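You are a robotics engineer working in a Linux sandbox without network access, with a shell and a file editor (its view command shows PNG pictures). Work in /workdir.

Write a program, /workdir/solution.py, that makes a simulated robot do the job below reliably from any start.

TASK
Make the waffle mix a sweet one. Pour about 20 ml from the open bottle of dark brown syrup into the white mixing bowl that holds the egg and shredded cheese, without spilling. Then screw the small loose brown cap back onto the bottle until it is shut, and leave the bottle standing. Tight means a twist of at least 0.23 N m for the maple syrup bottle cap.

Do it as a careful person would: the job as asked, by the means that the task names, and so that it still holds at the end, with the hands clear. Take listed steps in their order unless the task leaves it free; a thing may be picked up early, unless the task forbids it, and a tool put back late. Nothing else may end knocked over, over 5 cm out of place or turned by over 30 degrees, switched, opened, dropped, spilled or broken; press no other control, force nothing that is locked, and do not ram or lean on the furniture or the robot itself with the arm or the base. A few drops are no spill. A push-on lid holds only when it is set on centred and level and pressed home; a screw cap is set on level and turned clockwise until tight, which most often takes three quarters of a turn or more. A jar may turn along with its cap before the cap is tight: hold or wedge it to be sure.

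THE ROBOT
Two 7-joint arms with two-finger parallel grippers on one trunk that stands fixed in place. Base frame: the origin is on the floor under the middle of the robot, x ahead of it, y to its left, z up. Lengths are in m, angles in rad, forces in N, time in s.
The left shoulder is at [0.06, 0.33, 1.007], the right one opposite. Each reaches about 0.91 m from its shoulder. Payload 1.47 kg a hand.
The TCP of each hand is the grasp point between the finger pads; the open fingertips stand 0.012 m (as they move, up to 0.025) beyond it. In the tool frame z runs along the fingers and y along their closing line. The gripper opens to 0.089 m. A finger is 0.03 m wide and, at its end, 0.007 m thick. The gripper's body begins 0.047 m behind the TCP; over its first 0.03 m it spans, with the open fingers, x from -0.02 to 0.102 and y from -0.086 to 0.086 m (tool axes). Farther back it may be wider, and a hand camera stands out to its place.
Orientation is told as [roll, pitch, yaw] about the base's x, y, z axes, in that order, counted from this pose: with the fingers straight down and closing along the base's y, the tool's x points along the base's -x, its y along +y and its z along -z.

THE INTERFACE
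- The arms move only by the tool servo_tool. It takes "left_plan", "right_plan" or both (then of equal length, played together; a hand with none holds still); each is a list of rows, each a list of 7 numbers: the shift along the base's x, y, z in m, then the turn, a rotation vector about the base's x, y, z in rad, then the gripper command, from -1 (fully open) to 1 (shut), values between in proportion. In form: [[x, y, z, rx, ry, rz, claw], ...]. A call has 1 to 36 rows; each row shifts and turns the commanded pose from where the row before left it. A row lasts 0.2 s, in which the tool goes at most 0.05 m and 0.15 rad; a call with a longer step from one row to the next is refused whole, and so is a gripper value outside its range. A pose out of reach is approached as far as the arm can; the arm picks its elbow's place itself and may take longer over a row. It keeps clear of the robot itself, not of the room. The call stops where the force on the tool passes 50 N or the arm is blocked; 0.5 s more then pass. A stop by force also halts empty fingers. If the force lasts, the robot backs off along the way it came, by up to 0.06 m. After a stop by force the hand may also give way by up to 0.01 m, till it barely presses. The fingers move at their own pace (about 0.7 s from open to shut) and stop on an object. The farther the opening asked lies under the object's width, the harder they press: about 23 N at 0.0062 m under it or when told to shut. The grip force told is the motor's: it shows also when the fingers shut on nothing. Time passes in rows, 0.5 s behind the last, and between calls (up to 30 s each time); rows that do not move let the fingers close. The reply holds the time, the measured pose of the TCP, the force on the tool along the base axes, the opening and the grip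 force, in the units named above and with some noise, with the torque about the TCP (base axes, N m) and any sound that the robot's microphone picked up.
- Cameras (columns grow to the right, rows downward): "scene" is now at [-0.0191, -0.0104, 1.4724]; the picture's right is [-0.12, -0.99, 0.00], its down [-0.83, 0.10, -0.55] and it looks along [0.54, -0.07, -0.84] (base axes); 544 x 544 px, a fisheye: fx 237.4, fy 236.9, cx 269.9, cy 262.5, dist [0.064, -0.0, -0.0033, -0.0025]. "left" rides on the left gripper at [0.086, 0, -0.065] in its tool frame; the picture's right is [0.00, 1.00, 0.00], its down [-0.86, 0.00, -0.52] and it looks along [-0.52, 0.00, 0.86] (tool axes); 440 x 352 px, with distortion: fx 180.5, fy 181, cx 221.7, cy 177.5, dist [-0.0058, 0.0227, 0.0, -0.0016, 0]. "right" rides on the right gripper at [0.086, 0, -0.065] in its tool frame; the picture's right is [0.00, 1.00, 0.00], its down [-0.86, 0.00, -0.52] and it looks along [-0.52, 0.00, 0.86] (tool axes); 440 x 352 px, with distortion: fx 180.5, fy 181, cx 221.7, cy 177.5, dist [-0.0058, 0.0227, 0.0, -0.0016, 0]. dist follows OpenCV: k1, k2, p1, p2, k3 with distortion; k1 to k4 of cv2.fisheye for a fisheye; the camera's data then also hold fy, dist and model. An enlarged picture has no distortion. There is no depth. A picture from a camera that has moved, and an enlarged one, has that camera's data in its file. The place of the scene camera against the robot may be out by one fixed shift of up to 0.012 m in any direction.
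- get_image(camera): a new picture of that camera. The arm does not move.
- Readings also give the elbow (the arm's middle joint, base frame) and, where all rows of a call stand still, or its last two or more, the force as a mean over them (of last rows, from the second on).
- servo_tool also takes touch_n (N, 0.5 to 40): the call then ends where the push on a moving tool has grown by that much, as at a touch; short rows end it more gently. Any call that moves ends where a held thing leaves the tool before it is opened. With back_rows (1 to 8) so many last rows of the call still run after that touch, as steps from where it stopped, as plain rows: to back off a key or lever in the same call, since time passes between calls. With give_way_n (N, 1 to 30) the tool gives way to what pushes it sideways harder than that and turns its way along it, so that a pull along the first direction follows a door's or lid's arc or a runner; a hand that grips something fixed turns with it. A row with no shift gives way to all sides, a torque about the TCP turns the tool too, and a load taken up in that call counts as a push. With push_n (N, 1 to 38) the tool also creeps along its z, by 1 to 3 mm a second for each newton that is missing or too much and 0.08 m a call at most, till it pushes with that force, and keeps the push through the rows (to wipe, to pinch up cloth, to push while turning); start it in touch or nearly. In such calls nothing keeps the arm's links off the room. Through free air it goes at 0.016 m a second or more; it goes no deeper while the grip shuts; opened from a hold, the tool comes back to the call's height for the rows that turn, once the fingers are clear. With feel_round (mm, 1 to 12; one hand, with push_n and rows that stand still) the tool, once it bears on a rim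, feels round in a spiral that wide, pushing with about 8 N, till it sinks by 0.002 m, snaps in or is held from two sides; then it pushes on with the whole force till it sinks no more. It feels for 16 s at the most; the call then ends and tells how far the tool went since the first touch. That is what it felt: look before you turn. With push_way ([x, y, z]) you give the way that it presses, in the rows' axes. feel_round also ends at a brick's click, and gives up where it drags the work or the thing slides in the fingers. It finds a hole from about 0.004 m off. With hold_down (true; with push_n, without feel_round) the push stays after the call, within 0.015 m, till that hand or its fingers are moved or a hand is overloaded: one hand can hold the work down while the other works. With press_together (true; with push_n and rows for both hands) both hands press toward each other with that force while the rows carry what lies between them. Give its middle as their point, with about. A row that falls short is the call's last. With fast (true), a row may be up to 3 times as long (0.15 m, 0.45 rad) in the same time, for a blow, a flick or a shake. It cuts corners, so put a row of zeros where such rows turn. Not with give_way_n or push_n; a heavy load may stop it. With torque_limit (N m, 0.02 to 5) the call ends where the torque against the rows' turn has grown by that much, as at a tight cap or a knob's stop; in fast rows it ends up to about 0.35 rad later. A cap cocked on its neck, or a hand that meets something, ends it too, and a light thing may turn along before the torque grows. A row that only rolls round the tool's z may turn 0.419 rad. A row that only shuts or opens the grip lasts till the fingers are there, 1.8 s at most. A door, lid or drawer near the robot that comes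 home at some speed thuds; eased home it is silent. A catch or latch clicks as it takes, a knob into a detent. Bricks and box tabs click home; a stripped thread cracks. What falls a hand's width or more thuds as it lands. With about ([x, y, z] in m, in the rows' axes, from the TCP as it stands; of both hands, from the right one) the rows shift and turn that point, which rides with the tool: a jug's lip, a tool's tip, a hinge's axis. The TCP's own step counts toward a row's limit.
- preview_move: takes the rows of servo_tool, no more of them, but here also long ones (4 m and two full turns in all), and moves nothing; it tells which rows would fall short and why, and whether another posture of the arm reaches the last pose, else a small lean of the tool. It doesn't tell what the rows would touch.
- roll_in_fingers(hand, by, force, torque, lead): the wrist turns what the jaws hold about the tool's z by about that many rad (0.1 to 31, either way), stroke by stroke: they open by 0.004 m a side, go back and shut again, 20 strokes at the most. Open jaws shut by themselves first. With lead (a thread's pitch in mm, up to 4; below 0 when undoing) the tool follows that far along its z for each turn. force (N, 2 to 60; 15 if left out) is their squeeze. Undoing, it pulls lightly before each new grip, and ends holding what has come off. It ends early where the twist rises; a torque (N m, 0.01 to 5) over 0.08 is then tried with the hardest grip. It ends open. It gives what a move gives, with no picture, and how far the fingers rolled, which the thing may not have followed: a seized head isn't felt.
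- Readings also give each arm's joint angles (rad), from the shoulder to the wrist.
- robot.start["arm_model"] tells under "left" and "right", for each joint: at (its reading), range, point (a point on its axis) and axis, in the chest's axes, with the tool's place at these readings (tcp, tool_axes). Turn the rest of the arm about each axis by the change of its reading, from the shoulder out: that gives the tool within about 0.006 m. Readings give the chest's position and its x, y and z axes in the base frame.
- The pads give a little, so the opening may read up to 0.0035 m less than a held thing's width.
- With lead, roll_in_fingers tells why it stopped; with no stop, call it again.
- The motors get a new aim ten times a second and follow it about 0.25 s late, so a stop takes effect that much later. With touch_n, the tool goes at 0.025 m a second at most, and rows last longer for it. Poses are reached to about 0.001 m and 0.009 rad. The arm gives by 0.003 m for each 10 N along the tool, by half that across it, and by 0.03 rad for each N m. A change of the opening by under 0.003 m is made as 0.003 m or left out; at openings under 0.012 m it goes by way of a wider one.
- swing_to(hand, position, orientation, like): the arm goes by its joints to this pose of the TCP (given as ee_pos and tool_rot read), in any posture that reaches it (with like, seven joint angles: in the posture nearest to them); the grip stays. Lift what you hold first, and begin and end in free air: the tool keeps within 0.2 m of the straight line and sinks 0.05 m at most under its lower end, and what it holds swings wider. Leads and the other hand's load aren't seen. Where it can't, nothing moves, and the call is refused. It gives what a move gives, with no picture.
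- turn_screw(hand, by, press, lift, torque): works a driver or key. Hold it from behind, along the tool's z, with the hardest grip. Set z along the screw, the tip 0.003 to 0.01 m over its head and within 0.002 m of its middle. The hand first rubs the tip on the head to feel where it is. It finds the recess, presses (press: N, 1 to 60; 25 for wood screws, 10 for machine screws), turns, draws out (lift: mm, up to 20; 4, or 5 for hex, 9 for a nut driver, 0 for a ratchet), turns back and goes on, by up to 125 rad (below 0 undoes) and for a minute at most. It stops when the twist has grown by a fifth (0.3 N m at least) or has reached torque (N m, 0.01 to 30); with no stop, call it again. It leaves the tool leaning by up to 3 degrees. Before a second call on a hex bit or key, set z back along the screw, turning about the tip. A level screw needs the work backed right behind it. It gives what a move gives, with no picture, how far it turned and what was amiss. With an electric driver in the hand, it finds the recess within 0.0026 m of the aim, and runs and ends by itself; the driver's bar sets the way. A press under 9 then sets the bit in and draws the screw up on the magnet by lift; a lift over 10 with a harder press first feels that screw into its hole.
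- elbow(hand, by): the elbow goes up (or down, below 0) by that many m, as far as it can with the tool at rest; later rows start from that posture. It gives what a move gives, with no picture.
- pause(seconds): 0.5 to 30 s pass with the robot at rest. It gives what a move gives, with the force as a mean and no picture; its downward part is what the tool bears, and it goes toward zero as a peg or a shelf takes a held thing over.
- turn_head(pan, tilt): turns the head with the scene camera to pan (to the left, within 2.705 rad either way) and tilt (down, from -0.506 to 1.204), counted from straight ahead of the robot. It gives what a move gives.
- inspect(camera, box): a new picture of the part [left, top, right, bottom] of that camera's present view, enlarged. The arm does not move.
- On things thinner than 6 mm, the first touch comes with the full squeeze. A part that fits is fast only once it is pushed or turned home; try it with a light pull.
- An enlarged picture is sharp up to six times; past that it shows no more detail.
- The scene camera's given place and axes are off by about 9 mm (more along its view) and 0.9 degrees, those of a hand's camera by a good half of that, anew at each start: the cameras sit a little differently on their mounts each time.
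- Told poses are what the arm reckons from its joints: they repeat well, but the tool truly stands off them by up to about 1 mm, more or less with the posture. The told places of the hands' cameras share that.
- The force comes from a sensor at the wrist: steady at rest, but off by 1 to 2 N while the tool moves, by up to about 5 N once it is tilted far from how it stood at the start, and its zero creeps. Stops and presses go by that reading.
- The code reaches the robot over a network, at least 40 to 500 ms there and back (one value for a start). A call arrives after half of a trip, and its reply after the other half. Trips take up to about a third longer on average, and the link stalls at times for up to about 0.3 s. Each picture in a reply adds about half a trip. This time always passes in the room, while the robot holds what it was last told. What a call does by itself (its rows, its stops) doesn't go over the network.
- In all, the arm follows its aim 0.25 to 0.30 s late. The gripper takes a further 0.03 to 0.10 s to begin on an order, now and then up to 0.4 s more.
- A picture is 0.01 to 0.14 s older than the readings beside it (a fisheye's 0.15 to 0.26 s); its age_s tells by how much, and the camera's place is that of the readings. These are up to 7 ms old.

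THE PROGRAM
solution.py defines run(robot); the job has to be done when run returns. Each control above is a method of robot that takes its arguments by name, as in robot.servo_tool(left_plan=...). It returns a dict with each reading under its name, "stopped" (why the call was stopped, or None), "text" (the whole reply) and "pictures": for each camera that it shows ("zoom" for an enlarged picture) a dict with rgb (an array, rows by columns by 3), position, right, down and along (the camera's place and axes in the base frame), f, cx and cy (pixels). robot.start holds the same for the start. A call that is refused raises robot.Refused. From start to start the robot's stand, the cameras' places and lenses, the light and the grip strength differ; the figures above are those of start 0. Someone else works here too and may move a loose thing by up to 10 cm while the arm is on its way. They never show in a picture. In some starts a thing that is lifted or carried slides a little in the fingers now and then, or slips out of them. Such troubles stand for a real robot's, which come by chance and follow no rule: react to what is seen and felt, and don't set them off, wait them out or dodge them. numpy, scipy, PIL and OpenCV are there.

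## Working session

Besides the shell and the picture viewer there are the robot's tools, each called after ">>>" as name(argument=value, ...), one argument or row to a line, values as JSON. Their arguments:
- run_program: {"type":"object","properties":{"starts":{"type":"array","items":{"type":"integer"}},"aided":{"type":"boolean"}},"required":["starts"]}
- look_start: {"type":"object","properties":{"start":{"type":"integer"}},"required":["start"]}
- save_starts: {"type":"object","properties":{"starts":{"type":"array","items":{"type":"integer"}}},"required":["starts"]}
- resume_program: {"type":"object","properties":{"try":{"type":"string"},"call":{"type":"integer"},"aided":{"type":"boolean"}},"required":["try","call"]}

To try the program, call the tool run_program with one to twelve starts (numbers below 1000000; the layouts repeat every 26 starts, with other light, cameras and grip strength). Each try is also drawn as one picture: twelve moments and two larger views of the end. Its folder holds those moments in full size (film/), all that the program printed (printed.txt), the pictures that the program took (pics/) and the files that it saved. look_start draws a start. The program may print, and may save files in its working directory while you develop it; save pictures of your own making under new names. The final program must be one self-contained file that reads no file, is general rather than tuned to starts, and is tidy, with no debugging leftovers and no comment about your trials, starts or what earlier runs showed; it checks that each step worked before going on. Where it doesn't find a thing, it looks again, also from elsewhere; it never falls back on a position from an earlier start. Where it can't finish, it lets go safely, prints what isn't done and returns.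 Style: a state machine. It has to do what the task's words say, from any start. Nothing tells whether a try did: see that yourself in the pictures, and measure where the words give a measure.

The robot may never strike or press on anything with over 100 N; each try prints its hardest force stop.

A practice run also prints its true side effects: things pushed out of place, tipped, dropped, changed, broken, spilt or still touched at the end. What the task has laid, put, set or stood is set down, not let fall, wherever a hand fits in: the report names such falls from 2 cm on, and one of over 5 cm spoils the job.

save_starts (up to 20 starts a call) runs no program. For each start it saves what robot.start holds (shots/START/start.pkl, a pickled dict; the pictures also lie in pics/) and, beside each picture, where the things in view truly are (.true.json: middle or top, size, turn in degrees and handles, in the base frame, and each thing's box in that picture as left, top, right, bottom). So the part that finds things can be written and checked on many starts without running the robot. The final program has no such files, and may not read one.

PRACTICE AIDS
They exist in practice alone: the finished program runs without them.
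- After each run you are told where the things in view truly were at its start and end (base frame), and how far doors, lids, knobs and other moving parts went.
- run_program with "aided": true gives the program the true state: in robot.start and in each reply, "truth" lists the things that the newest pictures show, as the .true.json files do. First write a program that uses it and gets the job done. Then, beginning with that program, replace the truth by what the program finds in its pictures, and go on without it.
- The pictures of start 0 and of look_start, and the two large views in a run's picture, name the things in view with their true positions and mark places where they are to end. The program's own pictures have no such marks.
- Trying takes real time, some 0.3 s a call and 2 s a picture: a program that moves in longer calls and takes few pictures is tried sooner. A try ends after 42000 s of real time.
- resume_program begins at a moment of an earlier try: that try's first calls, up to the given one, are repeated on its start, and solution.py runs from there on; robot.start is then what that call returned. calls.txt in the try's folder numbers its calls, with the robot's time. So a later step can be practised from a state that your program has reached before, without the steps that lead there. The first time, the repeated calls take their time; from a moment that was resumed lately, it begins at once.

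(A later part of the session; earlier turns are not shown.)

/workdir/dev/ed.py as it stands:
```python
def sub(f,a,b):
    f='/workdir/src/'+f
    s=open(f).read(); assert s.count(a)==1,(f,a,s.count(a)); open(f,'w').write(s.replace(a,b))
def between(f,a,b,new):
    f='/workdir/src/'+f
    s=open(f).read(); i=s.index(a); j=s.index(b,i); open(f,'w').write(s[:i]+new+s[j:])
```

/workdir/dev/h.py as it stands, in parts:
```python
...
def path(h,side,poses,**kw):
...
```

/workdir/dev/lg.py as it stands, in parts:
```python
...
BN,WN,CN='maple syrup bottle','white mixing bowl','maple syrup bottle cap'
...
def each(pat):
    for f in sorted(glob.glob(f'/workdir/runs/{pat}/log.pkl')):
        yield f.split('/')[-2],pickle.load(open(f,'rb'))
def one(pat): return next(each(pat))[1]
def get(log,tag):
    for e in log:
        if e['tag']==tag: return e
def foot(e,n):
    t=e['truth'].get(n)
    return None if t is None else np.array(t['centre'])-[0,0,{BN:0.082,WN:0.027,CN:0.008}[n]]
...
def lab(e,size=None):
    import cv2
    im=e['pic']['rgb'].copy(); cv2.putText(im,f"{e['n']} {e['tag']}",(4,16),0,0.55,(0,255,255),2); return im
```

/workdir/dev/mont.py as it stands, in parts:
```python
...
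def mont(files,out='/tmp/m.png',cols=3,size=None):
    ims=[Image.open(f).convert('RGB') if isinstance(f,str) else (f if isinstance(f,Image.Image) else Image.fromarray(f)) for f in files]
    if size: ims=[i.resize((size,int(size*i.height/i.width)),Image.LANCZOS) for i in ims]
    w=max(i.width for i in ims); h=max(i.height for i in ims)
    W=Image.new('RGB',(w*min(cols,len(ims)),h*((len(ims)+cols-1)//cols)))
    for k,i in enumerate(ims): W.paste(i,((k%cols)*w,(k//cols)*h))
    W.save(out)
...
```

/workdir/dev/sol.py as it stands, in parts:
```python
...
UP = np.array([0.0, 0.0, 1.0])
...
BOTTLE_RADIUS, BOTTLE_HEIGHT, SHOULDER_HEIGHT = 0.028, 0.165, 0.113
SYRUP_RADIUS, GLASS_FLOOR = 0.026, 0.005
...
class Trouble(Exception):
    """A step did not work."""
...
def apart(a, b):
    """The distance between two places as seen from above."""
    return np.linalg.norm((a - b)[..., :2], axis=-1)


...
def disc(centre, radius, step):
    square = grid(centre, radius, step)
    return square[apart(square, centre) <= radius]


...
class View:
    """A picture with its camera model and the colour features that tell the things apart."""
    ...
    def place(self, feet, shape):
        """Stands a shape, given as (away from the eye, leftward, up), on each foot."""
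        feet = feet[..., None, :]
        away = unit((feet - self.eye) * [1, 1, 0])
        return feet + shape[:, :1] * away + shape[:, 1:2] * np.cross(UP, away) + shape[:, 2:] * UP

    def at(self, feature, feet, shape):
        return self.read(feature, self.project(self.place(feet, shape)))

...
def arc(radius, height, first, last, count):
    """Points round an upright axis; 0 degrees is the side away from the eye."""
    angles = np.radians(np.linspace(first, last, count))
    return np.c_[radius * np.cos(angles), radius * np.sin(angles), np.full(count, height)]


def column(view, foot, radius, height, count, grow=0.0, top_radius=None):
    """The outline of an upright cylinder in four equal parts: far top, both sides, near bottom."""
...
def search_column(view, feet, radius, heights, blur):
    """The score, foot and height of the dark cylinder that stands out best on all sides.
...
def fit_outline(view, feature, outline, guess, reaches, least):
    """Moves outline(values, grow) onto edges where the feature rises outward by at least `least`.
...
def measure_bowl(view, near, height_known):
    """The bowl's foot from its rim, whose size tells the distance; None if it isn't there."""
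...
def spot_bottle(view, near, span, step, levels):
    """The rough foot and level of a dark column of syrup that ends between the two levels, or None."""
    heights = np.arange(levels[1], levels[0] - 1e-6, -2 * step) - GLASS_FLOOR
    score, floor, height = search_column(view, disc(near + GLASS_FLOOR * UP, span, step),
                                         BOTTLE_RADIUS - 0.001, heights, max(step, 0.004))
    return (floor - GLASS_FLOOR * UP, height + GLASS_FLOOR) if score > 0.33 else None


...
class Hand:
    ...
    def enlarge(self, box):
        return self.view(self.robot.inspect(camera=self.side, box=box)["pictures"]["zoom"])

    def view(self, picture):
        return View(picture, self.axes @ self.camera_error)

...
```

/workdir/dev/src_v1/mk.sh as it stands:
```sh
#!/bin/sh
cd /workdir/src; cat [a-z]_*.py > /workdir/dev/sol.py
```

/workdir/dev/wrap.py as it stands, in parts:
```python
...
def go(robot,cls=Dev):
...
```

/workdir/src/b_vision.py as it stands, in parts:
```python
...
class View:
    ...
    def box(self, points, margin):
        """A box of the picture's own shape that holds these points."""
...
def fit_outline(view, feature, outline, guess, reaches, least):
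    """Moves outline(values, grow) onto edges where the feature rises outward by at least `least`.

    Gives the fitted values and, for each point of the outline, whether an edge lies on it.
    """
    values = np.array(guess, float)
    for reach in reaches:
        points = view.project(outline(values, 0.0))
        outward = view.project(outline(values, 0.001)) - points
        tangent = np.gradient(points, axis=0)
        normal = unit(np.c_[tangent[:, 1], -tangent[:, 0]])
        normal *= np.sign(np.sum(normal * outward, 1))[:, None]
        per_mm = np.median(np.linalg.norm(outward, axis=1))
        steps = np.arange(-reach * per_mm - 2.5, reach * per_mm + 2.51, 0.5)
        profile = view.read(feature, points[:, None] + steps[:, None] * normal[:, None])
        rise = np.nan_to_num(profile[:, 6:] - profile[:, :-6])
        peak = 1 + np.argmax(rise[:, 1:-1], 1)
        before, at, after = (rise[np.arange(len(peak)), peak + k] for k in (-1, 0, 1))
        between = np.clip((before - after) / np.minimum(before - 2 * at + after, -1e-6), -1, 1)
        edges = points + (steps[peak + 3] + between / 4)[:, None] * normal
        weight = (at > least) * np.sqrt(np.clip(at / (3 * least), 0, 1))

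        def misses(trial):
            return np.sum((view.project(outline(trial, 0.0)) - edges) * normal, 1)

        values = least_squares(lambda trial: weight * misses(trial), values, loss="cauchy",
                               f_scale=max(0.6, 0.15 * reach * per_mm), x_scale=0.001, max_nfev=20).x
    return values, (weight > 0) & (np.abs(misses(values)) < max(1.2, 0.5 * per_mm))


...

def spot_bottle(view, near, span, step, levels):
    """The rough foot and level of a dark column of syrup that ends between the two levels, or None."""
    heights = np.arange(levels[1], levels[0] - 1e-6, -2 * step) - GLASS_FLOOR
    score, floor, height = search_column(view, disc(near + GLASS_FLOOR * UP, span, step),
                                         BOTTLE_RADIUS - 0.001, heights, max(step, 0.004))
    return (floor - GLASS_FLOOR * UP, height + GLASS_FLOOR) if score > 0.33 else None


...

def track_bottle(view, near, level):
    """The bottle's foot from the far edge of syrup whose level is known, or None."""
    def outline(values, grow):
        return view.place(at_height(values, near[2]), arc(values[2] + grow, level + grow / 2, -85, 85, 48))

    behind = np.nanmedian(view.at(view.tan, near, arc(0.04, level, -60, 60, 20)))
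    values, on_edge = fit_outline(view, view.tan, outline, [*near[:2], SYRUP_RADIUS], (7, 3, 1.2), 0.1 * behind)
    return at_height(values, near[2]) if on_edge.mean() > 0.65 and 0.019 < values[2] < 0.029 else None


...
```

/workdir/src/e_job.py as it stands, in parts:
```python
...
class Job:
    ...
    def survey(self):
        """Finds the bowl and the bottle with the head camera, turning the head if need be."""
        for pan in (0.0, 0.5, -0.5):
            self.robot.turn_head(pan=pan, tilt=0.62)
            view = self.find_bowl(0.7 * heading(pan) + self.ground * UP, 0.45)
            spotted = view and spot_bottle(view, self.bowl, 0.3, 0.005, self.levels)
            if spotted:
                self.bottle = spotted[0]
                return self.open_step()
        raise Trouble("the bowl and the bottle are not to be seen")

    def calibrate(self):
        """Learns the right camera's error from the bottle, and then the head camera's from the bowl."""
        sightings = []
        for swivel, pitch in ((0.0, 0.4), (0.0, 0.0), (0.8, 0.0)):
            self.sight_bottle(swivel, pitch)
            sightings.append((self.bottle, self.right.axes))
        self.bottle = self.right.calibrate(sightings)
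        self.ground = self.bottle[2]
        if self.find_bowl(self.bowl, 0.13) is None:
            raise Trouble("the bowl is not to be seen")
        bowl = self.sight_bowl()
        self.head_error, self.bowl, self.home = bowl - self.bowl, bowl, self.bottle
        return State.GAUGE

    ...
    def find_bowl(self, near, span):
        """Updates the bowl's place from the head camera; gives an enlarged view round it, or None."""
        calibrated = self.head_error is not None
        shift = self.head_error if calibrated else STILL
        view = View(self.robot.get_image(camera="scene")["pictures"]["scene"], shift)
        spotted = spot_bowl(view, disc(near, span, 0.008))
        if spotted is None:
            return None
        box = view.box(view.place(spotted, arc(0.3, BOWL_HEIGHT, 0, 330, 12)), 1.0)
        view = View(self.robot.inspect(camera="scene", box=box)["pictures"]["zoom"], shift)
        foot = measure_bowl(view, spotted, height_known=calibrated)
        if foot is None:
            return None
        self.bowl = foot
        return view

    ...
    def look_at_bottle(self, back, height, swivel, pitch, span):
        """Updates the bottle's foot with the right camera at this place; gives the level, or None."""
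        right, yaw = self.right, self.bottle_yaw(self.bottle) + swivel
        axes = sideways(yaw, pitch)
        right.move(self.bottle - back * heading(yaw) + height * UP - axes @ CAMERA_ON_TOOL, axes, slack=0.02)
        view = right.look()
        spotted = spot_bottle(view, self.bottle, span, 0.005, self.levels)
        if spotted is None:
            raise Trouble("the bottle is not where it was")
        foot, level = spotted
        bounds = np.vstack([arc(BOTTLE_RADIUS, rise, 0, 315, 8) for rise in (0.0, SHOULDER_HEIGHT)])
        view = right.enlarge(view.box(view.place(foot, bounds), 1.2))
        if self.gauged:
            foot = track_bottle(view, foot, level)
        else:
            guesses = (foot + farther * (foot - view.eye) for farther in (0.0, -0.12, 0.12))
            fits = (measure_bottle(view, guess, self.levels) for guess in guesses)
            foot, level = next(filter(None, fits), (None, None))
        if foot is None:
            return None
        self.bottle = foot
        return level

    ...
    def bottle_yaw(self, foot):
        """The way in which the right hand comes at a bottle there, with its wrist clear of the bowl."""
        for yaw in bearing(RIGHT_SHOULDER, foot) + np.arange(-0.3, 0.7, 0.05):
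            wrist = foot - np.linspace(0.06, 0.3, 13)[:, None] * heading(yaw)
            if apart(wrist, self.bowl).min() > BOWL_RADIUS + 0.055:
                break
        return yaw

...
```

```bash
cd /workdir && cat dev/force.py; cat dev/solution_wrap.py; cat dev/wrap.py | head -80; cat dev/ed.py; cat dev/mont.py; ls runs | tail -5
```

```text
"""dev: forces recovery paths"""
from wrap import *
import sol
class Tumble(Dev):
    """skips the pour; lays the cap on its side at an angle first"""
    done=False; YAW=0.6
    def gauge(s):
        super().gauge(); s.full_level=s.level+0.009; return State.FIND_CAP
    def fetch_cap(s):
        n=super().fetch_cap()
        if s.done: return n
        s.done=True; L=s.left; above=s.bowl+[-0.03,0.28,0.06]
        L.move(above,sideways(0,np.pi/2)); L.move(above,sideways(s.YAW,0.2)); L.touch_down(0.9); L.grip(CAP_OPENING); L.rise_to(1.0); L.move(above+[-0.05,0,0.08],sideways(0,np.pi/2))
        raise Trouble('laid on its side')
class Miss(Dev):
    done=False
    def gauge(s):
        super().gauge(); s.full_level=s.level+0.009; return State.FIND_CAP
    def seat_cap(s):
        if not s.done:
            s.done=True; s.bottle=s.bottle+[0.0,0.019,0]
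        return super().seat_cap()
CASES={0:((-0.025,-0.035,0),(0.085,0.03,0)),1:((0.075,0.0,0),(-0.05,-0.08,0)),2:((0.055,0.055,0),(0.0,0.1,0))}
class Moved(Dev):
    """really moves the bottle and the cap, and leaves the job with the old beliefs"""
    b=c=False
    def __init__(s,robot):
        super().__init__(robot)
        import os
        for k in range(99):
            try: os.mkdir(f'/workdir/dev/case_{k}'); break
            except FileExistsError: pass
        s.db,s.dc=map(np.array,CASES[k%3]); robot.say('case',k%3,loud=True)
    def calibrate(s):
        n=super().calibrate()
        if s.b: return n
        s.b=True; s.level=s.sight_bottle(); target=s.home+s.db
        for _ in range(6):
            try: s.lift_bottle(); s.set_bottle_down(target); break
            except Trouble: s.withdraw_right(); s.sight_bottle()
        s.withdraw_right(); s.level=None; s.bottle=s.home; s.head_error=None; s.right.camera_error=np.zeros(3)
        s.find_bowl(s.bowl,0.13); s.robot.say('== bottle moved')
        return State.CALIBRATE
    def fetch_cap(s):
        n=super().fetch_cap()
        if s.c: return n
        s.c=True; L=s.left; old=s.cap
        L.move(old+s.dc+0.06*UP,slack=0.05); L.touch_down(0.9); L.grip(CAP_OPENING); L.rise_to(1.02); L.camera_error=np.zeros(3)
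        s.robot.say('== cap moved',L.position*1000)
        return State.FETCH_CAP
import sys; sys.path.insert(0,'/workdir/dev')
from wrap import *
def run(robot): go(robot)
"""dev wrapper: logs calls, compares with truth"""
import sys,pickle,json,importlib,warnings,traceback; sys.path.insert(0,'/workdir/dev')
import numpy as np
import sol
from sol import *
BN,WN,CN='maple syrup bottle','white mixing bowl','maple syrup bottle cap'
np.set_printoptions(precision=1,suppress=True,linewidth=200)
class Spy:
    def __init__(s,robot):
        s.r=robot; s.start=robot.start; s.Refused=robot.Refused; s.log=[]; s.truth={}; s.tag=''; s.last=robot.start; s.note(robot.start); s.lines=[]; s.first={}; s.n=0
    def note(s,d):
        for x in d.get('truth') or []: s.truth[x['name']]=x
        if 'left_ee_pos' in d: s.last=d
    def __getattr__(s,name):
        f=getattr(s.r,name)
        def call(**kw):
            d=f(**kw); s.note(d); s.n+=1
            e=dict(n=s.n,tag=s.tag,call=name,kw=kw,truth=json.loads(json.dumps(s.truth)),seen=[x['name'] for x in d.get('truth') or []],read={k:v for k,v in d.items() if k not in('pictures','truth','arm_model')})
            for k,p in (d.get('pictures') or {}).items(): e['pic']=p; e['cam']=k
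            s.log.append(e)
            snd=[l for l in d.get('text','').split('\n') if 'sound' in l]
            if snd: s.say('SOUND',s.n,s.tag,snd,loud=True)
            return d
        return call
    def say(s,*a,loud=False):
        line=' '.join(str(x) for x in a); s.lines.append(line)
        if loud: print(line)
    def foot(s,n):
        t=s.truth.get(n)
        if t is None: return np.full(3,np.nan)
        return np.array(t['centre'])-[0,0,{BN:0.082,WN:0.027,CN:0.008}[n]]
def tagged(cls):
    for st in State:
        name=st.name.lower()
        def mk(name):
            base=getattr(cls,name)
            def f(self):
                self.robot.tag=name; self.robot.say('--',name,self.robot.n,self.robot.last['time_s'],loud=False)
                return base(self)
            return f
        setattr(cls,name,mk(name))
    return cls
class Dev(Job):
    def calibrate(s):
        n=super().calibrate(); r=s.robot
        r.say('cal R',s.right.camera_error*1000,'bottle err',(s.bottle-r.foot(BN))*1000,'bowl err',(s.bowl-r.foot(WN))*1000); return n
    def gauge(s):
        before=s.level; n=super().gauge(); r=s.robot
        r.say(f'gauge level {s.level*1000:.1f} poured {s.poured:.1f}',(s.bottle-r.foot(BN))*1000,loud=False); return n
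    def fetch_cap(s):
        n=super().fetch_cap(); r=s.robot; s.left.look()
        r.say(n.name,r.truth[CN]['tilt'],'cal L',s.left.camera_error*1000,'cap in tool',(r.foot(CN)-s.left.position)@s.left.axes*1000); return n
    def choose_stand(s):
        n=super().choose_stand(); s.robot.say('stand',(s.stand-s.robot.foot(WN))*1000); return n
    def hold_bottle(s):
        n=super().hold_bottle(); r=s.robot
        if n is State.SEAT_CAP: r.say('hold err',(s.bottle-r.foot(BN))*1000)
        return n
    def seat_cap(s):
        r=s.robot; k=len(r.log)
        try: return super().seat_cap()
        finally:
            feels=[e for e in r.log[k:] if 'feel_round' in e['kw']]
            zs=[e['read']['left_ee_pos'] for e in r.log[k:] if 'touch_n' in e['kw'] or 'feel_round' in e['kw']]
            s.left.look(); s.right.look()
            r.say('seat feels',len(feels),[(np.array(z)-s.bottle-[0,0,0.192])*1000 for z in zs],'cap-bottle',(r.foot(CN)-r.foot(BN))*1000,r.truth[CN]['tilt'])
    def withdraw_left(s):
        r=s.robot; d=s.left.reply
        if r.tag=='tighten':
            s.left.look(); s.right.look()
            r.say('rolled',[(e['read']['fingers rolled'],e['read']['strokes'],(e['read']['stopped'] or '')[-12:]) for e in r.log if e['call']=='roll_in_fingers'],'cap-bottle',(r.foot(CN)-r.foot(BN))*1000)
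        super().withdraw_left()
def go(robot,cls=Dev):
    spy=Spy(robot)
    class T(cls): pass
    import builtins,collections
    seen=collections.Counter()
    def quiet(*a):
        line=' '.join(map(str,a)); seen[line]+=1; spy.lines.append(line)
        if seen[line]<=1 and 'stands in its' not in line: builtins.print(line[:75])
def sub(f,a,b):
    f='/workdir/src/'+f
    s=open(f).read(); assert s.count(a)==1,(f,a,s.count(a)); open(f,'w').write(s.replace(a,b))
def between(f,a,b,new):
    f='/workdir/src/'+f
    s=open(f).read(); i=s.index(a); j=s.index(b,i); open(f,'w').write(s[:i]+new+s[j:])
import sys
from PIL import Image
def mont(files,out='/tmp/m.png',cols=3,size=None):
    ims=[Image.open(f).convert('RGB') if isinstance(f,str) else (f if isinstance(f,Image.Image) else Image.fromarray(f)) for f in files]
    if size: ims=[i.resize((size,int(size*i.height/i.width)),Image.LANCZOS) for i in ims]
    w=max(i.width for i in ims); h=max(i.height for i in ims)
    W=Image.new('RGB',(w*min(cols,len(ims)),h*((len(ims)+cols-1)//cols)))
    for k,i in enumerate(ims): W.paste(i,((k%cols)*w,(k//cols)*h))
    W.save(out)
if __name__=='__main__':
    mont(sys.argv[3:],cols=int(sys.argv[1]),size=int(sys.argv[2]) or None)
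033_start54
033_start55
034_start52
034_start54
034_start55
```

```bash
cd /workdir && sed -n 80,120p dev/wrap.py; cat dev/lg.py; for s in 54 55; do echo == $s; ls runs/034_start$s; head -60 runs/034_start$s/dev.txt | cut -c1-160; done
```

```text
        if seen[line]<=1 and 'stands in its' not in line: builtins.print(line[:75])
    sol.print=quiet; T.MOST_VISITS=14
    try: tagged(T)(spy).run()
    finally:
        for l,c in seen.items():
            if c>1: print(c,'x',l[:45])
        pickle.dump(spy.log,open('log.pkl','wb')); open('dev.txt','w').write('\n'.join(spy.lines)+'\n')
import pickle,glob,numpy as np
BN,WN,CN='maple syrup bottle','white mixing bowl','maple syrup bottle cap'
def logs(pat):
    out={}
    for f in sorted(glob.glob(f'/workdir/runs/{pat}/log.pkl')):
        out[f.split('/')[-2]]=pickle.load(open(f,'rb'))
    return out
def each(pat):
    for f in sorted(glob.glob(f'/workdir/runs/{pat}/log.pkl')):
        yield f.split('/')[-2],pickle.load(open(f,'rb'))
def one(pat): return next(each(pat))[1]
def get(log,tag):
    for e in log:
        if e['tag']==tag: return e
def foot(e,n):
    t=e['truth'].get(n)
    return None if t is None else np.array(t['centre'])-[0,0,{BN:0.082,WN:0.027,CN:0.008}[n]]
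def pics(log,tag=None,cam=None,call=None):
    return [e for e in log if 'pic' in e and (tag is None or e['tag']==tag) and (cam is None or e['kw'].get('camera')==cam) and (call is None or e['call']==call)]
def lab(e,size=None):
    import cv2
    im=e['pic']['rgb'].copy(); cv2.putText(im,f"{e['n']} {e['tag']}",(4,16),0,0.55,(0,255,255),2); return im
== 54
calls.txt
dev.txt
film
film.png
log.pkl
pics
printed.txt
solution.py
case 1
-- clear_view 0 0.0
-- survey 2 11.4
-- calibrate 5 12.8
cal R [-4.8 -2.8  2.4] bottle err [0.3 0.4 1.9] bowl err [2.2 2.3 1.9]
== bottle moved
-- calibrate 36 51.9
CALIBRATE: the bottle can't be measured
-- recover 57 71.8
-- survey 62 80.7
-- calibrate 65 81.9
CALIBRATE: the bottle can't be made out
-- recover 74 92.7
-- survey 78 100.1
-- calibrate 81 101.3
CALIBRATE: the bottle can't be made out
-- recover 90 112.7
-- survey 94 120.0
-- calibrate 97 121.2
CALIBRATE: the right hand did not arrive: out of reach
-- recover 119 142.2
-- survey 124 150.1
-- calibrate 127 151.3
CALIBRATE: the bottle can't be made out
-- recover 136 162.0
-- survey 140 168.4
-- calibrate 143 169.6
CALIBRATE: the bottle can't be made out
-- recover 152 180.2
-- survey 156 187.6
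-- calibrate 159 188.8
CALIBRATE: the bottle can't be made out
-- recover 168 200.2
-- survey 172 207.5
-- calibrate 175 208.8
CALIBRATE: the bottle can't be made out
-- recover 184 220.4
-- survey 188 227.6
-- calibrate 191 228.9
CALIBRATE: the bottle can't be made out
-- recover 200 240.1
-- survey 204 247.4
-- calibrate 207 248.6
CALIBRATE: the bottle can't be made out
-- recover 216 260.8
-- survey 220 267.3
-- calibrate 223 268.5
CALIBRATE: the bottle can't be made out
-- recover 232 280.0
-- survey 236 287.2
-- calibrate 239 288.4
CALIBRATE: the bottle can't be made out
-- recover 248 299.9
-- survey 252 307.2
-- calibrate 255 308.4
CALIBRATE: the bottle can't be made out
-- recover 264 320.0
-- survey 268 327.3
-- finish 271 328.6
Poured 0.0 ml.
== 55
calls.txt
dev.txt
film
film.png
log.pkl
pics
printed.txt
solution.py
case 2
-- clear_view 0 0.0
-- survey 2 11.5
-- calibrate 5 13.0
cal R [-2.5 -0.8  5.5] bottle err [-0.5  0.8  0.3] bowl err [-0.5  1.1  0.3]
== bottle moved
-- calibrate 38 62.8
CALIBRATE: the right hand did not arrive: out of reach
-- recover 54 81.7
RECOVER: the right hand did not arrive: out of reach
-- recover 58 86.7
-- survey 63 96.6
-- calibrate 66 97.9
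CALIBRATE: the right hand did not arrive: out of reach
-- recover 85 121.7
-- survey 90 130.0
-- calibrate 93 131.4
CALIBRATE: the right hand did not arrive: out of reach
-- recover 103 146.3
-- survey 108 154.5
-- calibrate 111 155.8
CALIBRATE: the right hand did not arrive: out of reach
-- recover 121 169.1
-- survey 126 177.2
-- calibrate 129 178.5
CALIBRATE: the right hand did not arrive: out of reach
-- recover 142 193.7
-- survey 147 202.8
-- calibrate 150 204.1
CALIBRATE: the right hand did not arrive: out of reach
-- recover 160 218.4
-- survey 165 227.2
-- calibrate 168 228.5
CALIBRATE: the right hand did not arrive: out of reach
-- recover 181 244.0
-- survey 186 253.1
-- calibrate 189 254.4
CALIBRATE: the right hand did not arrive: out of reach
-- recover 205 273.1
-- survey 210 282.2
-- calibrate 213 283.6
CALIBRATE: the right hand did not arrive: out of reach
-- recover 226 300.5
-- survey 231 310.0
-- calibrate 234 311.3
CALIBRATE: the right hand did not arrive: out of reach
-- recover 244 325.5
-- survey 249 334.4
-- calibrate 252 335.8
CALIBRATE: the right hand did not arrive: out of reach
-- recover 262 350.6
-- survey 267 359.1
-- calibrate 270 360.4
CALIBRATE: the right hand did not arrive: out of reach
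-- recover 286 380.6
-- survey 291 389.8
-- calibrate 294 391.1
CALIBRATE: the right hand did not arrive: out of reach
-- recover 304 404.9
-- survey 309 413.3
```

```bash
cd /workdir/dev && cat > t22.py <<'E'
from lg import *; from mont import mont
import sol; from sol import *
np.set_printoptions(precision=1,suppress=True,linewidth=200)
for name in ('034_start54','034_start55'):
    log=one(name)
    print(name)
    for e in log:
        if e['n']>34 and e['n']<125:
            r=e['read']
            print(e['n'],e['tag'],e['call'],e['kw'].get('camera',''),np.array(r.get('right_ee_pos',[0]))*1000,np.degrees(r.get('right_tool_rot',[0])),(r.get('stopped') or '')[:50], foot(e,BN)*1000 if 'pic' in e else '') if name.endswith('54') and e['n']<60 or name.endswith('55') and e['n']<60 else None
E
python3 t22.py
```

```text
034_start54
35 calibrate get_image scene [0] [0.]  [ 825. -129.  934.]
36 calibrate inspect scene [0] [0.]  [ 825. -129.  934.]
37 calibrate servo_tool  [ 578.2 -127.5 1144.7] [   1.6   78.4 -179.9]  
38 calibrate get_image right [0] [0.]  [ 825. -129.  934.]
39 calibrate inspect right [0] [0.]  [ 825. -129.  934.]
40 calibrate servo_tool  [ 588.9 -193.8 1143.3] [  -2.3   78.5 -160. ]  
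41 calibrate get_image right [0] [0.]  [ 825. -129.  934.]
42 calibrate inspect right [0] [0.]  [ 825. -129.  934.]
43 calibrate servo_tool  [ 727.8 -128.  1061.2] [  0.4  66.9 177.3]  
44 calibrate get_image right [0] [0.]  [ 825. -129.  934.]
45 calibrate inspect right [0] [0.]  [ 825. -129.  934.]
46 calibrate servo_tool  [ 765.4 -129.8 1077.3] [116.5  89.7 -65.8]  
47 calibrate get_image right [0] [0.]  [ 825. -129.  934.]
48 calibrate inspect right [0] [0.]  [ 825. -129.  934.]
49 calibrate servo_tool  [ 772.3 -128.9 1111.3] [-107.2   90.    69.7]  
50 calibrate get_image right [0] [0.]  [ 825. -129.  934.]
51 calibrate inspect right [0] [0.]  [ 825. -129.  934.]
52 calibrate servo_tool  [ 775.3 -146.2 1112.1] [-43.3  90.  151.1]  
53 calibrate get_image right [0] [0.]  [ 825. -129.  934.]
54 calibrate inspect right [0] [0.]  [ 825. -129.  934.]
55 calibrate servo_tool  [ 774.7 -119.3 1112.1] [-89.5  89.9  76.1]  
56 calibrate get_image right [0] [0.]  [ 825. -129.  934.]
57 calibrate inspect right [0] [0.]  [ 825. -129.  934.]
58 recover servo_tool  [ 774.2 -117.8 1112.5] [-98.   89.8  67.8]  
59 recover servo_tool  [ 774.3 -117.8 1112.4] [-97.3  89.8  68.5]  
034_start55
35 calibrate servo_tool  [ 750.9  -86.  1136.2] [160.   83.9  18.6]  
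36 calibrate servo_tool  [ 498.8 -300.7 1170.3] [-109.2   89.6   59.3]  
37 calibrate get_image scene [0] [0.]  [818. -37. 934.]
38 calibrate inspect scene [0] [0.]  [818. -37. 934.]
39 calibrate servo_tool  [ 583.  -120.2 1142.1] [   0.8   78.4 -165.1]  
40 calibrate get_image right [0] [0.]  [818. -37. 934.]
41 calibrate inspect right [0] [0.]  [818. -37. 934.]
42 calibrate servo_tool  [ 745.2 -110.2 1062.7] [   0.2   66.8 -132.5]  
43 calibrate get_image right [0] [0.]  [818. -37. 934.]
44 calibrate inspect right [0] [0.]  [818. -37. 934.]
45 calibrate servo_tool  [ 774.2  -82.2 1074.4] [ -29.2   90.  -165.3]  
46 calibrate get_image right [0] [0.]  [818. -37. 934.]
47 calibrate inspect right [0] [0.]  [818. -37. 934.]
48 calibrate servo_tool  [ 807.8  -97.4 1073.2] [-160.3   89.6  103.5]  
49 calibrate get_image right [0] [0.]  [818. -37. 934.]
50 calibrate inspect right [0] [0.]  [818. -37. 934.]
51 calibrate servo_tool  [ 807.9  -97.  1072.8] [-154.2   89.6  109.6]  
52 calibrate get_image right [0] [0.]  [818. -37. 934.]
53 calibrate inspect right [0] [0.]  [818. -37. 934.]
54 calibrate servo_tool  [ 807.   -97.4 1073.5] [-151.9   89.6  112. ]  
55 recover servo_tool  [ 807.   -97.2 1073.5] [-153.3   89.7  110.7]  
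56 recover servo_tool  [ 807.   -97.2 1073.5] [-153.2   89.7  110.8]  
57 recover servo_tool  [ 807.   -97.2 1073.5] [-153.2   89.7  110.7]  
58 recover servo_tool  [ 800.8 -139.6 1114.7] [-149.2   89.7  114.7]  
59 recover servo_tool  [ 800.5 -140.9 1114.9] [-153.7   89.6  110.2]  
```

```bash
cd /workdir/dev && cat > t23.py <<'E'
from lg import *; from mont import mont
import sol; from sol import *
np.set_printoptions(precision=1,suppress=True,linewidth=200)
log=one('034_start54')
ims=[lab(e) for e in log if 'pic' in e and 38<=e['n']<=51]
mont(ims,cols=4,size=440)
E
python3 t23.py
```

```text
(no output)
```

View /tmp/m.png

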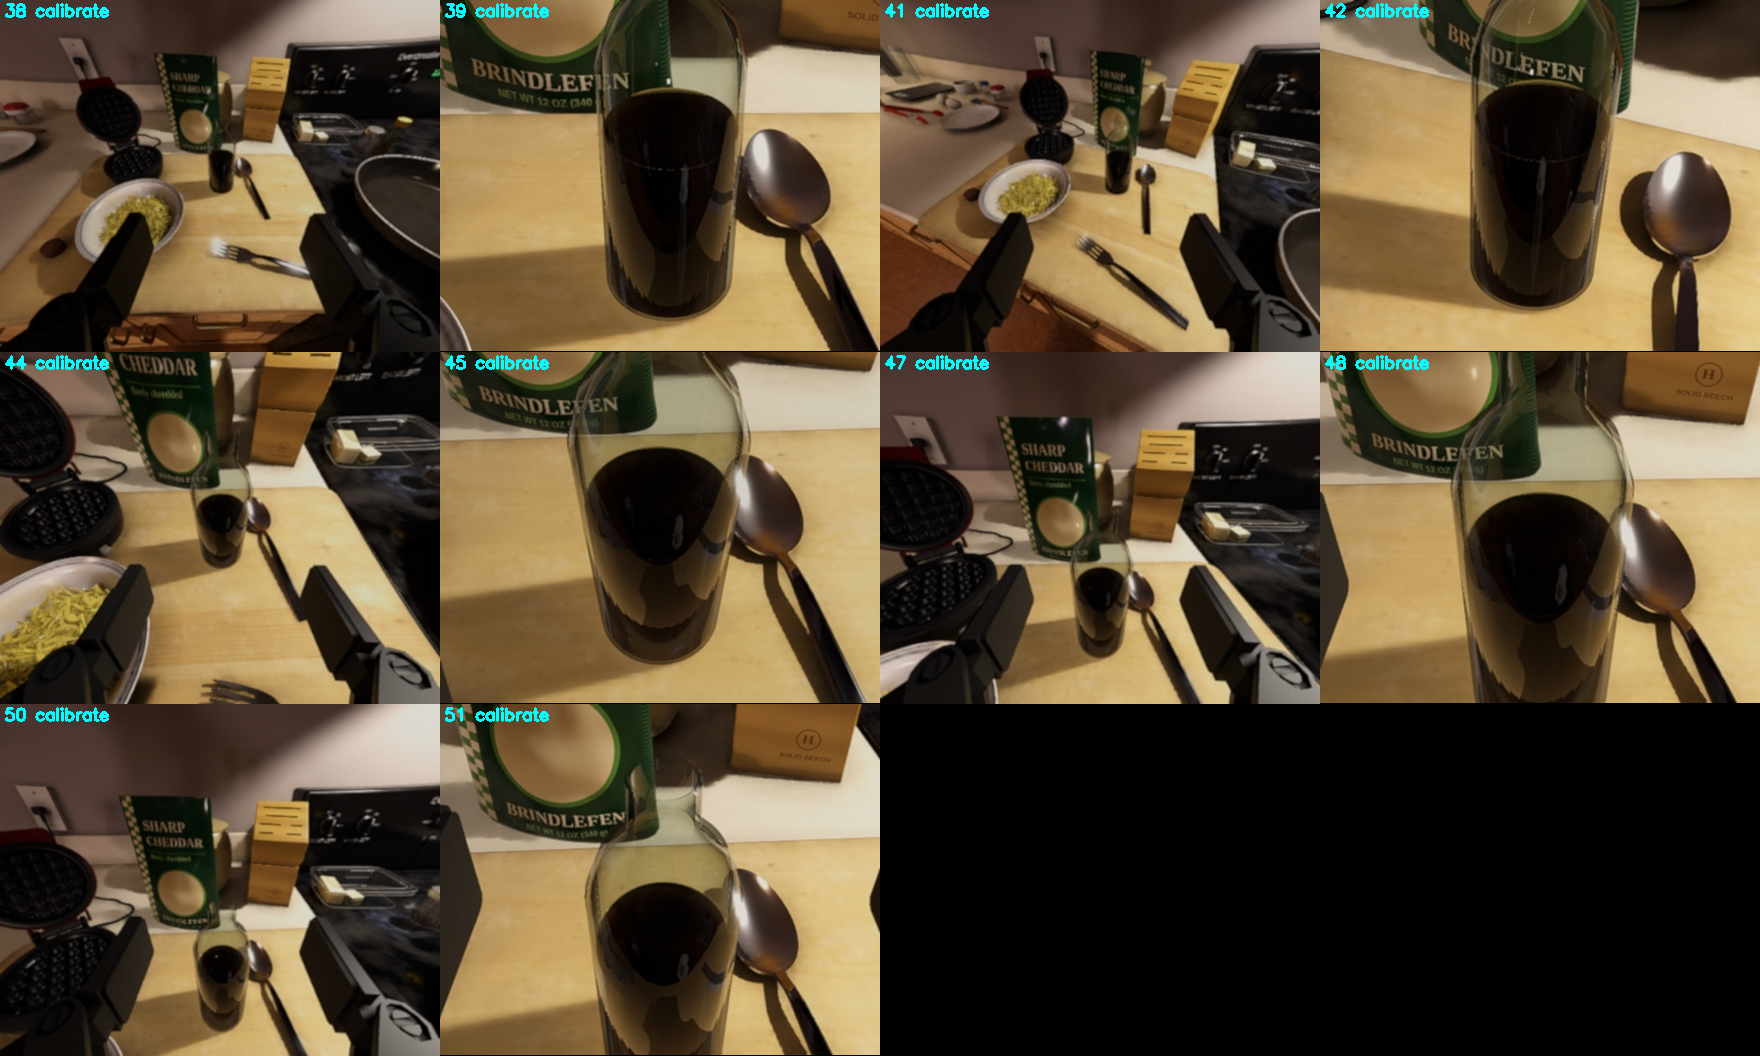

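```bash
cd /workdir/dev && cat > t24.py <<'E'
from lg import *
import sol; from sol import *
np.set_printoptions(precision=2,suppress=True,linewidth=200)
log=one('034_start54')
E={e['n']:e for e in log}
true=foot(E[47],BN)
def fit(view,near,levels):
    spotted = spot_bottle(view, near, 0.02, 0.0025, levels)
    if spotted is None: return None
    f, level = spotted
    def outline(values, grow):
        shape = column(view, values[:3], BOTTLE_RADIUS, values[3] - GLASS_FLOOR, 32, grow, SYRUP_RADIUS)
        shape[:, 1] += values[4] * shape[:, 2] / SHOULDER_HEIGHT
        return view.place(values[:3] + GLASS_FLOOR * UP, shape)
    ground = np.nanmedian(view.at(view.tan, f, arc(0.04, 0.0, 100, 260, 20)))
    values, on_edge = fit_outline(view, view.tan, outline, [*f, level, 0.0], (5, 3, 1.5, 1.2), 0.05 * ground)
    return (f-true)*1000,round(level*1000),(values[:3]-true)*1000,round(values[3]*1000,1),on_edge.reshape(4,-1).mean(1)
if __name__=='__main__':
  for n,near,span in ((38,true+[-0.075,0,0],0.09),(41,true+[-0.075,0,0],0.09),(44,true+[0,0,0.005],0.035),(47,true+[0,0,0.008],0.035)):
    v=View(E[n]['pic'])
    s=spot_bottle(v,near,span,0.005,(0.03,0.113)); print(n,(s[0]-true)*1000,s[1])
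    z=View(E[n+1]['pic'])
    for k in (0,-0.12,0.12): print('    ',k,fit(z,s[0]+k*(s[0]-z.eye),(0.03,0.113)))
    print('    exp',fit(z,near,(0.03,0.113)))
    for h in np.arange(0.108,0.02,-0.01):
        r=search_column(v,disc(near+0.005*UP,span,0.005),0.027,[h],0.005); print('        ',round(h,3),round(r[0],2),(r[1]-true)*1000)
E
python3 t24.py
```

```text
38 [10.  0.  0.] 0.08300000000000002
     0 (array([12.5,  0. ,  0. ]), 83, array([-0.53, -3.79, 11.86]), np.float64(83.2), array([0.59, 0.91, 0.47, 0.44]))
     -0.12 (array([-31.5 ,  -4.62,  37.  ]), 73, array([-0.27, -3.8 ,  9.62]), np.float64(85.3), array([0.59, 0.88, 0.47, 0.53]))
     0.12 (array([ 46.5 ,  -5.38, -37.  ]), 103, array([13.34, -3.  , -3.56]), np.float64(89.8), array([0.28, 0.94, 0.69, 0.44]))
    exp None
         0.108 0.27 [10.  0.  5.]
         0.098 0.36 [0. 0. 5.]
         0.088 0.56 [10.  0.  5.]
         0.078 0.62 [10.  0.  5.]
         0.068 0.4 [10.  0.  5.]
         0.058 0.4 [10.  0.  5.]
         0.048 0.49 [10.  0.  5.]
         0.038 0.52 [5. 0. 5.]
         0.028 0.63 [5. 0. 5.]
41 [5. 0. 0.] 0.08300000000000002
     0 (array([12.5,  2.5,  0. ]), 88, array([ 1.33, -3.43, 11.09]), np.float64(82.6), array([0.72, 0.91, 1.  , 0.5 ]))
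     -0.12 (array([-21.59,  -9.98,  36.78]), 68, array([ 1.33, -3.43, 11.1 ]), np.float64(82.6), array([0.69, 0.91, 1.  , 0.5 ]))
     0.12 (array([ 41.59,   9.98, -36.78]), 98, array([ 1.33, -3.43, 11.09]), np.float64(82.6), array([0.69, 0.91, 1.  , 0.5 ]))
    exp None
         0.108 0.53 [10.  0.  5.]
         0.098 0.43 [10.  5.  5.]
         0.088 0.51 [5. 0. 5.]
         0.078 0.63 [5. 0. 5.]
         0.068 0.54 [10.  0.  5.]
         0.058 0.54 [10.  0.  5.]
         0.048 0.53 [10.  0.  5.]
         0.038 0.52 [10.  0.  5.]
         0.028 0.54 [10.  5.  5.]
44 [5. 0. 5.] 0.08300000000000002
     0 (array([ 5. , -2.5,  5. ]), 78, array([ 0.36, -3.62,  7.79]), np.float64(85.2), array([1.  , 0.91, 0.72, 0.97]))
     -0.12 (array([-7.9 , -2.27, 32.24]), 68, array([ 0.36, -3.62,  7.79]), np.float64(85.2), array([1.  , 0.91, 0.72, 0.97]))
     0.12 (array([ 12.9 ,  -2.73, -22.24]), 98, array([ 0.36, -3.62,  7.79]), np.float64(85.2), array([1.  , 0.91, 0.72, 0.97]))
    exp (array([ 5. , -2.5,  5. ]), 78, array([ 0.36, -3.62,  7.79]), np.float64(85.2), array([1.  , 0.91, 0.72, 0.97]))
         0.108 0.28 [ 5.  0. 10.]
         0.098 0.35 [-5.  0. 10.]
         0.088 0.6 [ 0.  0. 10.]
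         0.078 0.78 [ 5.  0. 10.]
         0.068 0.65 [10.  0. 10.]
         0.058 0.57 [30. -5. 10.]
         0.048 0.58 [30. -5. 10.]
         0.038 0.43 [ 5.  0. 10.]
         0.028 0.51 [ 0.  0. 10.]
47 [-5.  0.  8.] 0.08300000000000002
     0 (array([7.5, 0. , 8. ]), 73, array([ 4.76, -1.15,  6.01]), np.float64(79.7), array([0.78, 0.66, 0.84, 0.06]))
     -0.12 (array([-1.96,  0.2 , 34.53]), 53, array([-2.3 , -3.01, 20.43]), np.float64(71.7), array([1.  , 0.91, 0.56, 0.12]))/workdir/dev/t24.py:15: RuntimeWarning: All-NaN slice encountered
  ground = np.nanmedian(view.at(view.tan, f, arc(0.04, 0.0, 100, 260, 20)))
Traceback (most recent call last):
  File "/workdir/dev/t24.py", line 23, in <module>
    for k in (0,-0.12,0.12): print('    ',k,fit(z,s[0]+k*(s[0]-z.eye),(0.03,0.113)))
                                            ~~~^^^^^^^^^^^^^^^^^^^^^^^^^^^^^^^^^^^^
  File "/workdir/dev/t24.py", line 16, in fit
    values, on_edge = fit_outline(view, view.tan, outline, [*f, level, 0.0], (5, 3, 1.5, 1.2), 0.05 * ground)
                      ~~~~~~~~~~~^^^^^^^^^^^^^^^^^^^^^^^^^^^^^^^^^^^^^^^^^^^^^^^^^^^^^^^^^^^^^^^^^^^^^^^^^^^^
  File "/workdir/dev/sol.py", line 205, in fit_outline
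    values = least_squares(lambda trial: weight * misses(trial), values, loss="cauchy",
             ~~~~~~~~~~~~~^^^^^^^^^^^^^^^^^^^^^^^^^^^^^^^^^^^^^^^^^^^^^^^^^^^^^^^^^^^^^
ValueError: Residuals are not finite in the initial point.
```

```bash
cd /workdir/dev && cat > t25.py <<'E'
from lg import *; from mont import mont
import sol; from sol import *
np.set_printoptions(precision=2,suppress=True,linewidth=200)
import warnings; warnings.simplefilter('ignore')
for name,log in each('034_start5*'):
    zs=[e for e in log if e['tag']=='survey' and e['call']=='inspect'][:4]
    for e in zs:
        v=View(e['pic']); bowl=measure_bowl(v,foot(e,WN),False); true=foot(e,BN)
        heights=np.arange(0.113,0.03-1e-6,-0.01)-GLASS_FLOOR
        feet=disc(bowl+GLASS_FLOOR*UP,0.3,0.005)
        out=[]
        for sel in (feet[:,0]>-9,feet[:,0]>bowl[0]-0.15,apart(feet,true)<0.04,(apart(feet,true)>0.08)&(feet[:,0]>bowl[0]-0.15)):
            s,f,h=search_column(v,feet[sel],0.027,heights,0.005); out.append(f'{s:.2f} {np.round((f-true)[:2]*1000)} {h:.3f}')
        print(name,e['n'],' | '.join(out))
E
python3 t25.py
```

```text
034_start52 5 0.73 [-11.   2.] 0.078 | 0.73 [-11.   2.] 0.078 | 0.73 [-11.   2.] 0.078 | 0.24 [ 99. 227.] 0.108
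034_start52 112 0.55 [-8.  0.] 0.098 | 0.55 [-8.  0.] 0.098 | 0.55 [-8.  0.] 0.098 | 0.24 [122. 260.] 0.108
034_start54 5 0.72 [9. 2.] 0.078 | 0.72 [9. 2.] 0.078 | 0.72 [9. 2.] 0.078 | 0.24 [229. 102.] 0.108
034_start54 65 0.40 [-371.  111.] 0.108 | 0.44 [4. 6.] 0.078 | 0.44 [4. 6.] 0.078 | 0.25 [134. -24.] 0.108
034_start54 81 0.38 [-361.  111.] 0.108 | 0.44 [4. 6.] 0.078 | 0.44 [4. 6.] 0.078 | 0.25 [134. -24.] 0.108
034_start54 97 0.45 [4. 6.] 0.078 | 0.45 [4. 6.] 0.078 | 0.45 [4. 6.] 0.078 | 0.25 [134. -24.] 0.108
034_start55 5 0.75 [  0. -21.] 0.068 | 0.75 [  0. -21.] 0.068 | 0.75 [  0. -21.] 0.068 | 0.24 [110. 204.] 0.108
034_start55 66 0.59 [  2. -29.] 0.048 | 0.59 [  2. -29.] 0.048 | 0.59 [  2. -29.] 0.048 | 0.41 [  42. -119.] 0.028
034_start55 93 0.59 [  2. -29.] 0.048 | 0.59 [  2. -29.] 0.048 | 0.59 [  2. -29.] 0.048 | 0.25 [ 42. 161.] 0.108
034_start55 111 0.58 [  2. -29.] 0.048 | 0.58 [  2. -29.] 0.048 | 0.58 [  2. -29.] 0.048 | 0.25 [ 42. 161.] 0.108
```

```bash
cd /workdir/dev && rm -rf src_v3 && cp -r ../src src_v3 && cat > /tmp/e.py <<'E'
import sys; sys.path.insert(0,'/workdir/dev')
from ed import *
sub('b_vision.py','weight = (at > least) * np.sqrt(np.clip(at / (3 * least), 0, 1))',
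 'weight = np.where(at > least, np.sqrt(np.clip(at / (3 * least), 0, 1)), 0.0)')
between('b_vision.py','def spot_bottle(','def track_bottle(','''def spot_bottle(view, feet, levels, blur):
    """The rough foot and level of a dark column of syrup that ends between the two levels, or None."""
    heights = np.arange(levels[1], levels[0] - 1e-6, -0.005) - GLASS_FLOOR
    score, floor, height = search_column(view, feet + GLASS_FLOOR * UP, BOTTLE_RADIUS - 0.001, heights, blur)
    return (floor - GLASS_FLOOR * UP, height + GLASS_FLOOR) if score > 0.33 else None


def measure_bottle(view, guesses, levels):
    """The bottle's foot and the syrup's level from the outline that fits a close picture best, or None."""
    def outline(values, grow):
        shape = column(view, values[:3], BOTTLE_RADIUS, values[3] - GLASS_FLOOR, 32, grow, SYRUP_RADIUS)
        shape[:, 1] += values[4] * shape[:, 2] / SHOULDER_HEIGHT
        return view.place(values[:3] + GLASS_FLOOR * UP, shape)

    best, least_match = None, 0.65
    for foot, level in filter(None, (spot_bottle(view, disc(near, 0.02, 0.0025), levels, 0.004) for near in guesses)):
        ground = np.nanmedian(view.at(view.tan, foot, arc(0.04, 0.0, 100, 260, 20)))
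        values, on_edge = fit_outline(view, view.tan, outline, [*foot, level, 0.0], (5, 3, 1.5, 1.2), 0.05 * ground)
        if on_edge.mean() > least_match and on_edge.reshape(4, -1).mean(1).min() > 0.3:
            best, least_match = (values[:3], values[3]), on_edge.mean()
    return best


''')
sub('e_job.py','''            spotted = view and spot_bottle(view, self.bowl, 0.3, 0.005, self.levels)
            if spotted:
''','''            if view is None:
                continue
            feet = disc(self.bowl, 0.3, 0.005)
            spotted = spot_bottle(view, feet[feet[:, 0] > self.bowl[0] - 0.15], self.levels, 0.005)
            if spotted:
''')
between('e_job.py','        spotted = spot_bottle(view, self.bottle, span, 0.005, self.levels)','        if foot is None:\n            return None\n        self.bottle = foot','''        spotted = spot_bottle(view, disc(self.bottle, span, 0.005), self.levels, 0.005)
        if spotted is None:
            raise Trouble("the bottle is not where it was")
        foot, level = spotted
        bounds = np.vstack([arc(BOTTLE_RADIUS, rise, 0, 315, 8) for rise in (0.0, SHOULDER_HEIGHT)])
        view = right.enlarge(view.box(np.vstack([view.place(place, bounds) for place in (foot, self.bottle)]), 1.2))
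        if self.gauged:
            foot = track_bottle(view, foot, level)
        else:
            guesses = [self.bottle] + [foot + farther * (foot - view.eye) for farther in (0.0, -0.12, 0.12)]
            foot, level = measure_bottle(view, guesses, self.levels) or (None, None)
''')
sub('e_job.py','''        sightings = []
        for swivel, pitch in ((0.0, 0.4), (0.0, 0.0), (0.8, 0.0)):
''','''        sightings, aside = [], 0.8 if self.bottle_yaw(self.bottle) < 0.5 else -0.8
        for swivel, pitch in ((0.0, 0.4), (0.0, 0.0), (aside, 0.0)):
''')
E
python3 /tmp/e.py && sh ../src/mk.sh && ls ../runs | wc -l && ls ../runs/*/log.pkl | wc -l && du -sh ../runs
```

```text
100
83
6.5G	../runs
```

```bash
cd /workdir/dev && cat src_v3/[a-z]_*.py > sol_v3.py && cat > t26.py <<'E'
from lg import *
import sol, sol_v3 as old; from sol import *
import time,sys,warnings; warnings.simplefilter('ignore')
np.set_printoptions(precision=1,suppress=True,linewidth=200)
rng=np.random.default_rng(0); L=(0.03,0.113); D=[]; bad=0; n=0; T=[0,0]; SV=[]
for name,log in each(sys.argv[1]):
    for k,e in enumerate(log[:60]):
        if e['tag']=='survey' and e['call']=='inspect' and k<8:
            v=View(e['pic']); bowl=measure_bowl(v,foot(e,WN),False); true=foot(e,BN)
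            if bowl is None or true is None: continue
            feet=disc(bowl,0.3,0.005); t=time.time()
            a=spot_bottle(v,feet[feet[:,0]>bowl[0]-0.15],L,0.005); t=time.time()-t; b=old.spot_bottle(v,bowl,0.3,0.005,L)
            SV.append([apart(x[0],true)*1000 if x else 999 for x in (a,b)]+[t])
        if e['tag'] in('calibrate','gauge') and e['call']=='inspect' and e['kw']['camera']=='right' and 'pic' in log[k-1]:
            true=foot(e,BN)
            if true is None: continue
            near=true+rng.normal(0,0.004,3); v=View(log[k-1]['pic']); z=View(e['pic'])
            a=spot_bottle(v,disc(near,0.035,0.005),L,0.005); b=old.spot_bottle(v,near,0.035,0.005,L)
            n+=1
            if a is None or b is None: print(name,e['n'],'spot',a,b); continue
            A=measure_bottle(z,[near]+[a[0]+f*(a[0]-z.eye) for f in (0,-0.12,0.12)],L)
            try: B=next(filter(None,(old.measure_bottle(z,b[0]+f*(b[0]-z.eye),L) for f in (0,-0.12,0.12))),None)
            except ValueError: B=None; print('old crash')
            D.append([apart(a[0],true)*1000,apart(b[0],true)*1000])
            if A is None or B is None or np.linalg.norm(A[0]-B[0])>0.0007 or abs(A[1]-B[1])>0.0003:
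                print(name,e['n'],[None if X is None else ((X[0]-true)*1000,round(float(X[1])*1000,1)) for X in (A,B)])
D=np.array(D); print(n,'spot err pct',np.percentile(D,[50,90,100],axis=0)); print(np.percentile(np.array(SV),[50,90,100],axis=0))
E
ls ../runs | cut -d_ -f1 | uniq -c | tr '\n' ' '; timeout 560 python3 t26.py '02[0-9]_*' 2>&1 | tail -50
```

```text
      1 002       1 004       1 005       1 006       1 007       1 008       1 009       1 010       8 011       5 012       2 013       2 014       3 015       6 016       8 017       2 018       4 019       6 020       2 021      12 022       3 023       1 024       1 025       2 026      12 027       1 028       1 029       1 030       2 031       2 032       3 033       3 034 022_start44 17 [(array([-0.7, -1.3, -2. ]), 74.6), None]
025_start47 17 [(array([-6.9, -3.6, -0.5]), 83.3), (array([ 7.3, 23.7, 34.2]), 19.0)]
233 spot err pct [[ 5.9  5.7]
 [10.7 10.5]
 [35.2 35.2]]
[[18.4 18.5  0.8]
 [28.4 28.4  0.9]
 [35.3 35.3  1. ]]
```

```bash
cd /workdir/dev && timeout 400 python3 t26.py '03[0-9]_*' 2>&1 | tail -20; rm -rf case_*; cat > ../solution.py <<'E'
import sys; sys.path.insert(0,'/workdir/dev')
from force import *
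def run(robot): go(robot,Moved)
E
```

```text
032_start47 17 [(array([-7. , -3.5, -0.7]), 83.4), None]
033_start54 48 [None, None]
033_start54 51 [None, None]
033_start54 54 [None, None]
033_start55 57 [None, None]
034_start52 42 [None, None]
034_start52 45 [None, None]
034_start52 51 [(array([ 2.4, -3. , -3.7]), 85.1), None]
034_start54 39 [None, None]
old crash
034_start54 48 [None, None]
034_start54 51 [None, None]
034_start54 54 [None, None]
034_start55 50 spot None None
81 spot err pct [[ 5.7  5.8]
 [13.5 14.6]
 [31.8 31.8]]
[[ 6.7 10.8  0.8]
 [21.  21.   0.9]
 [21.  21.   1. ]]
```

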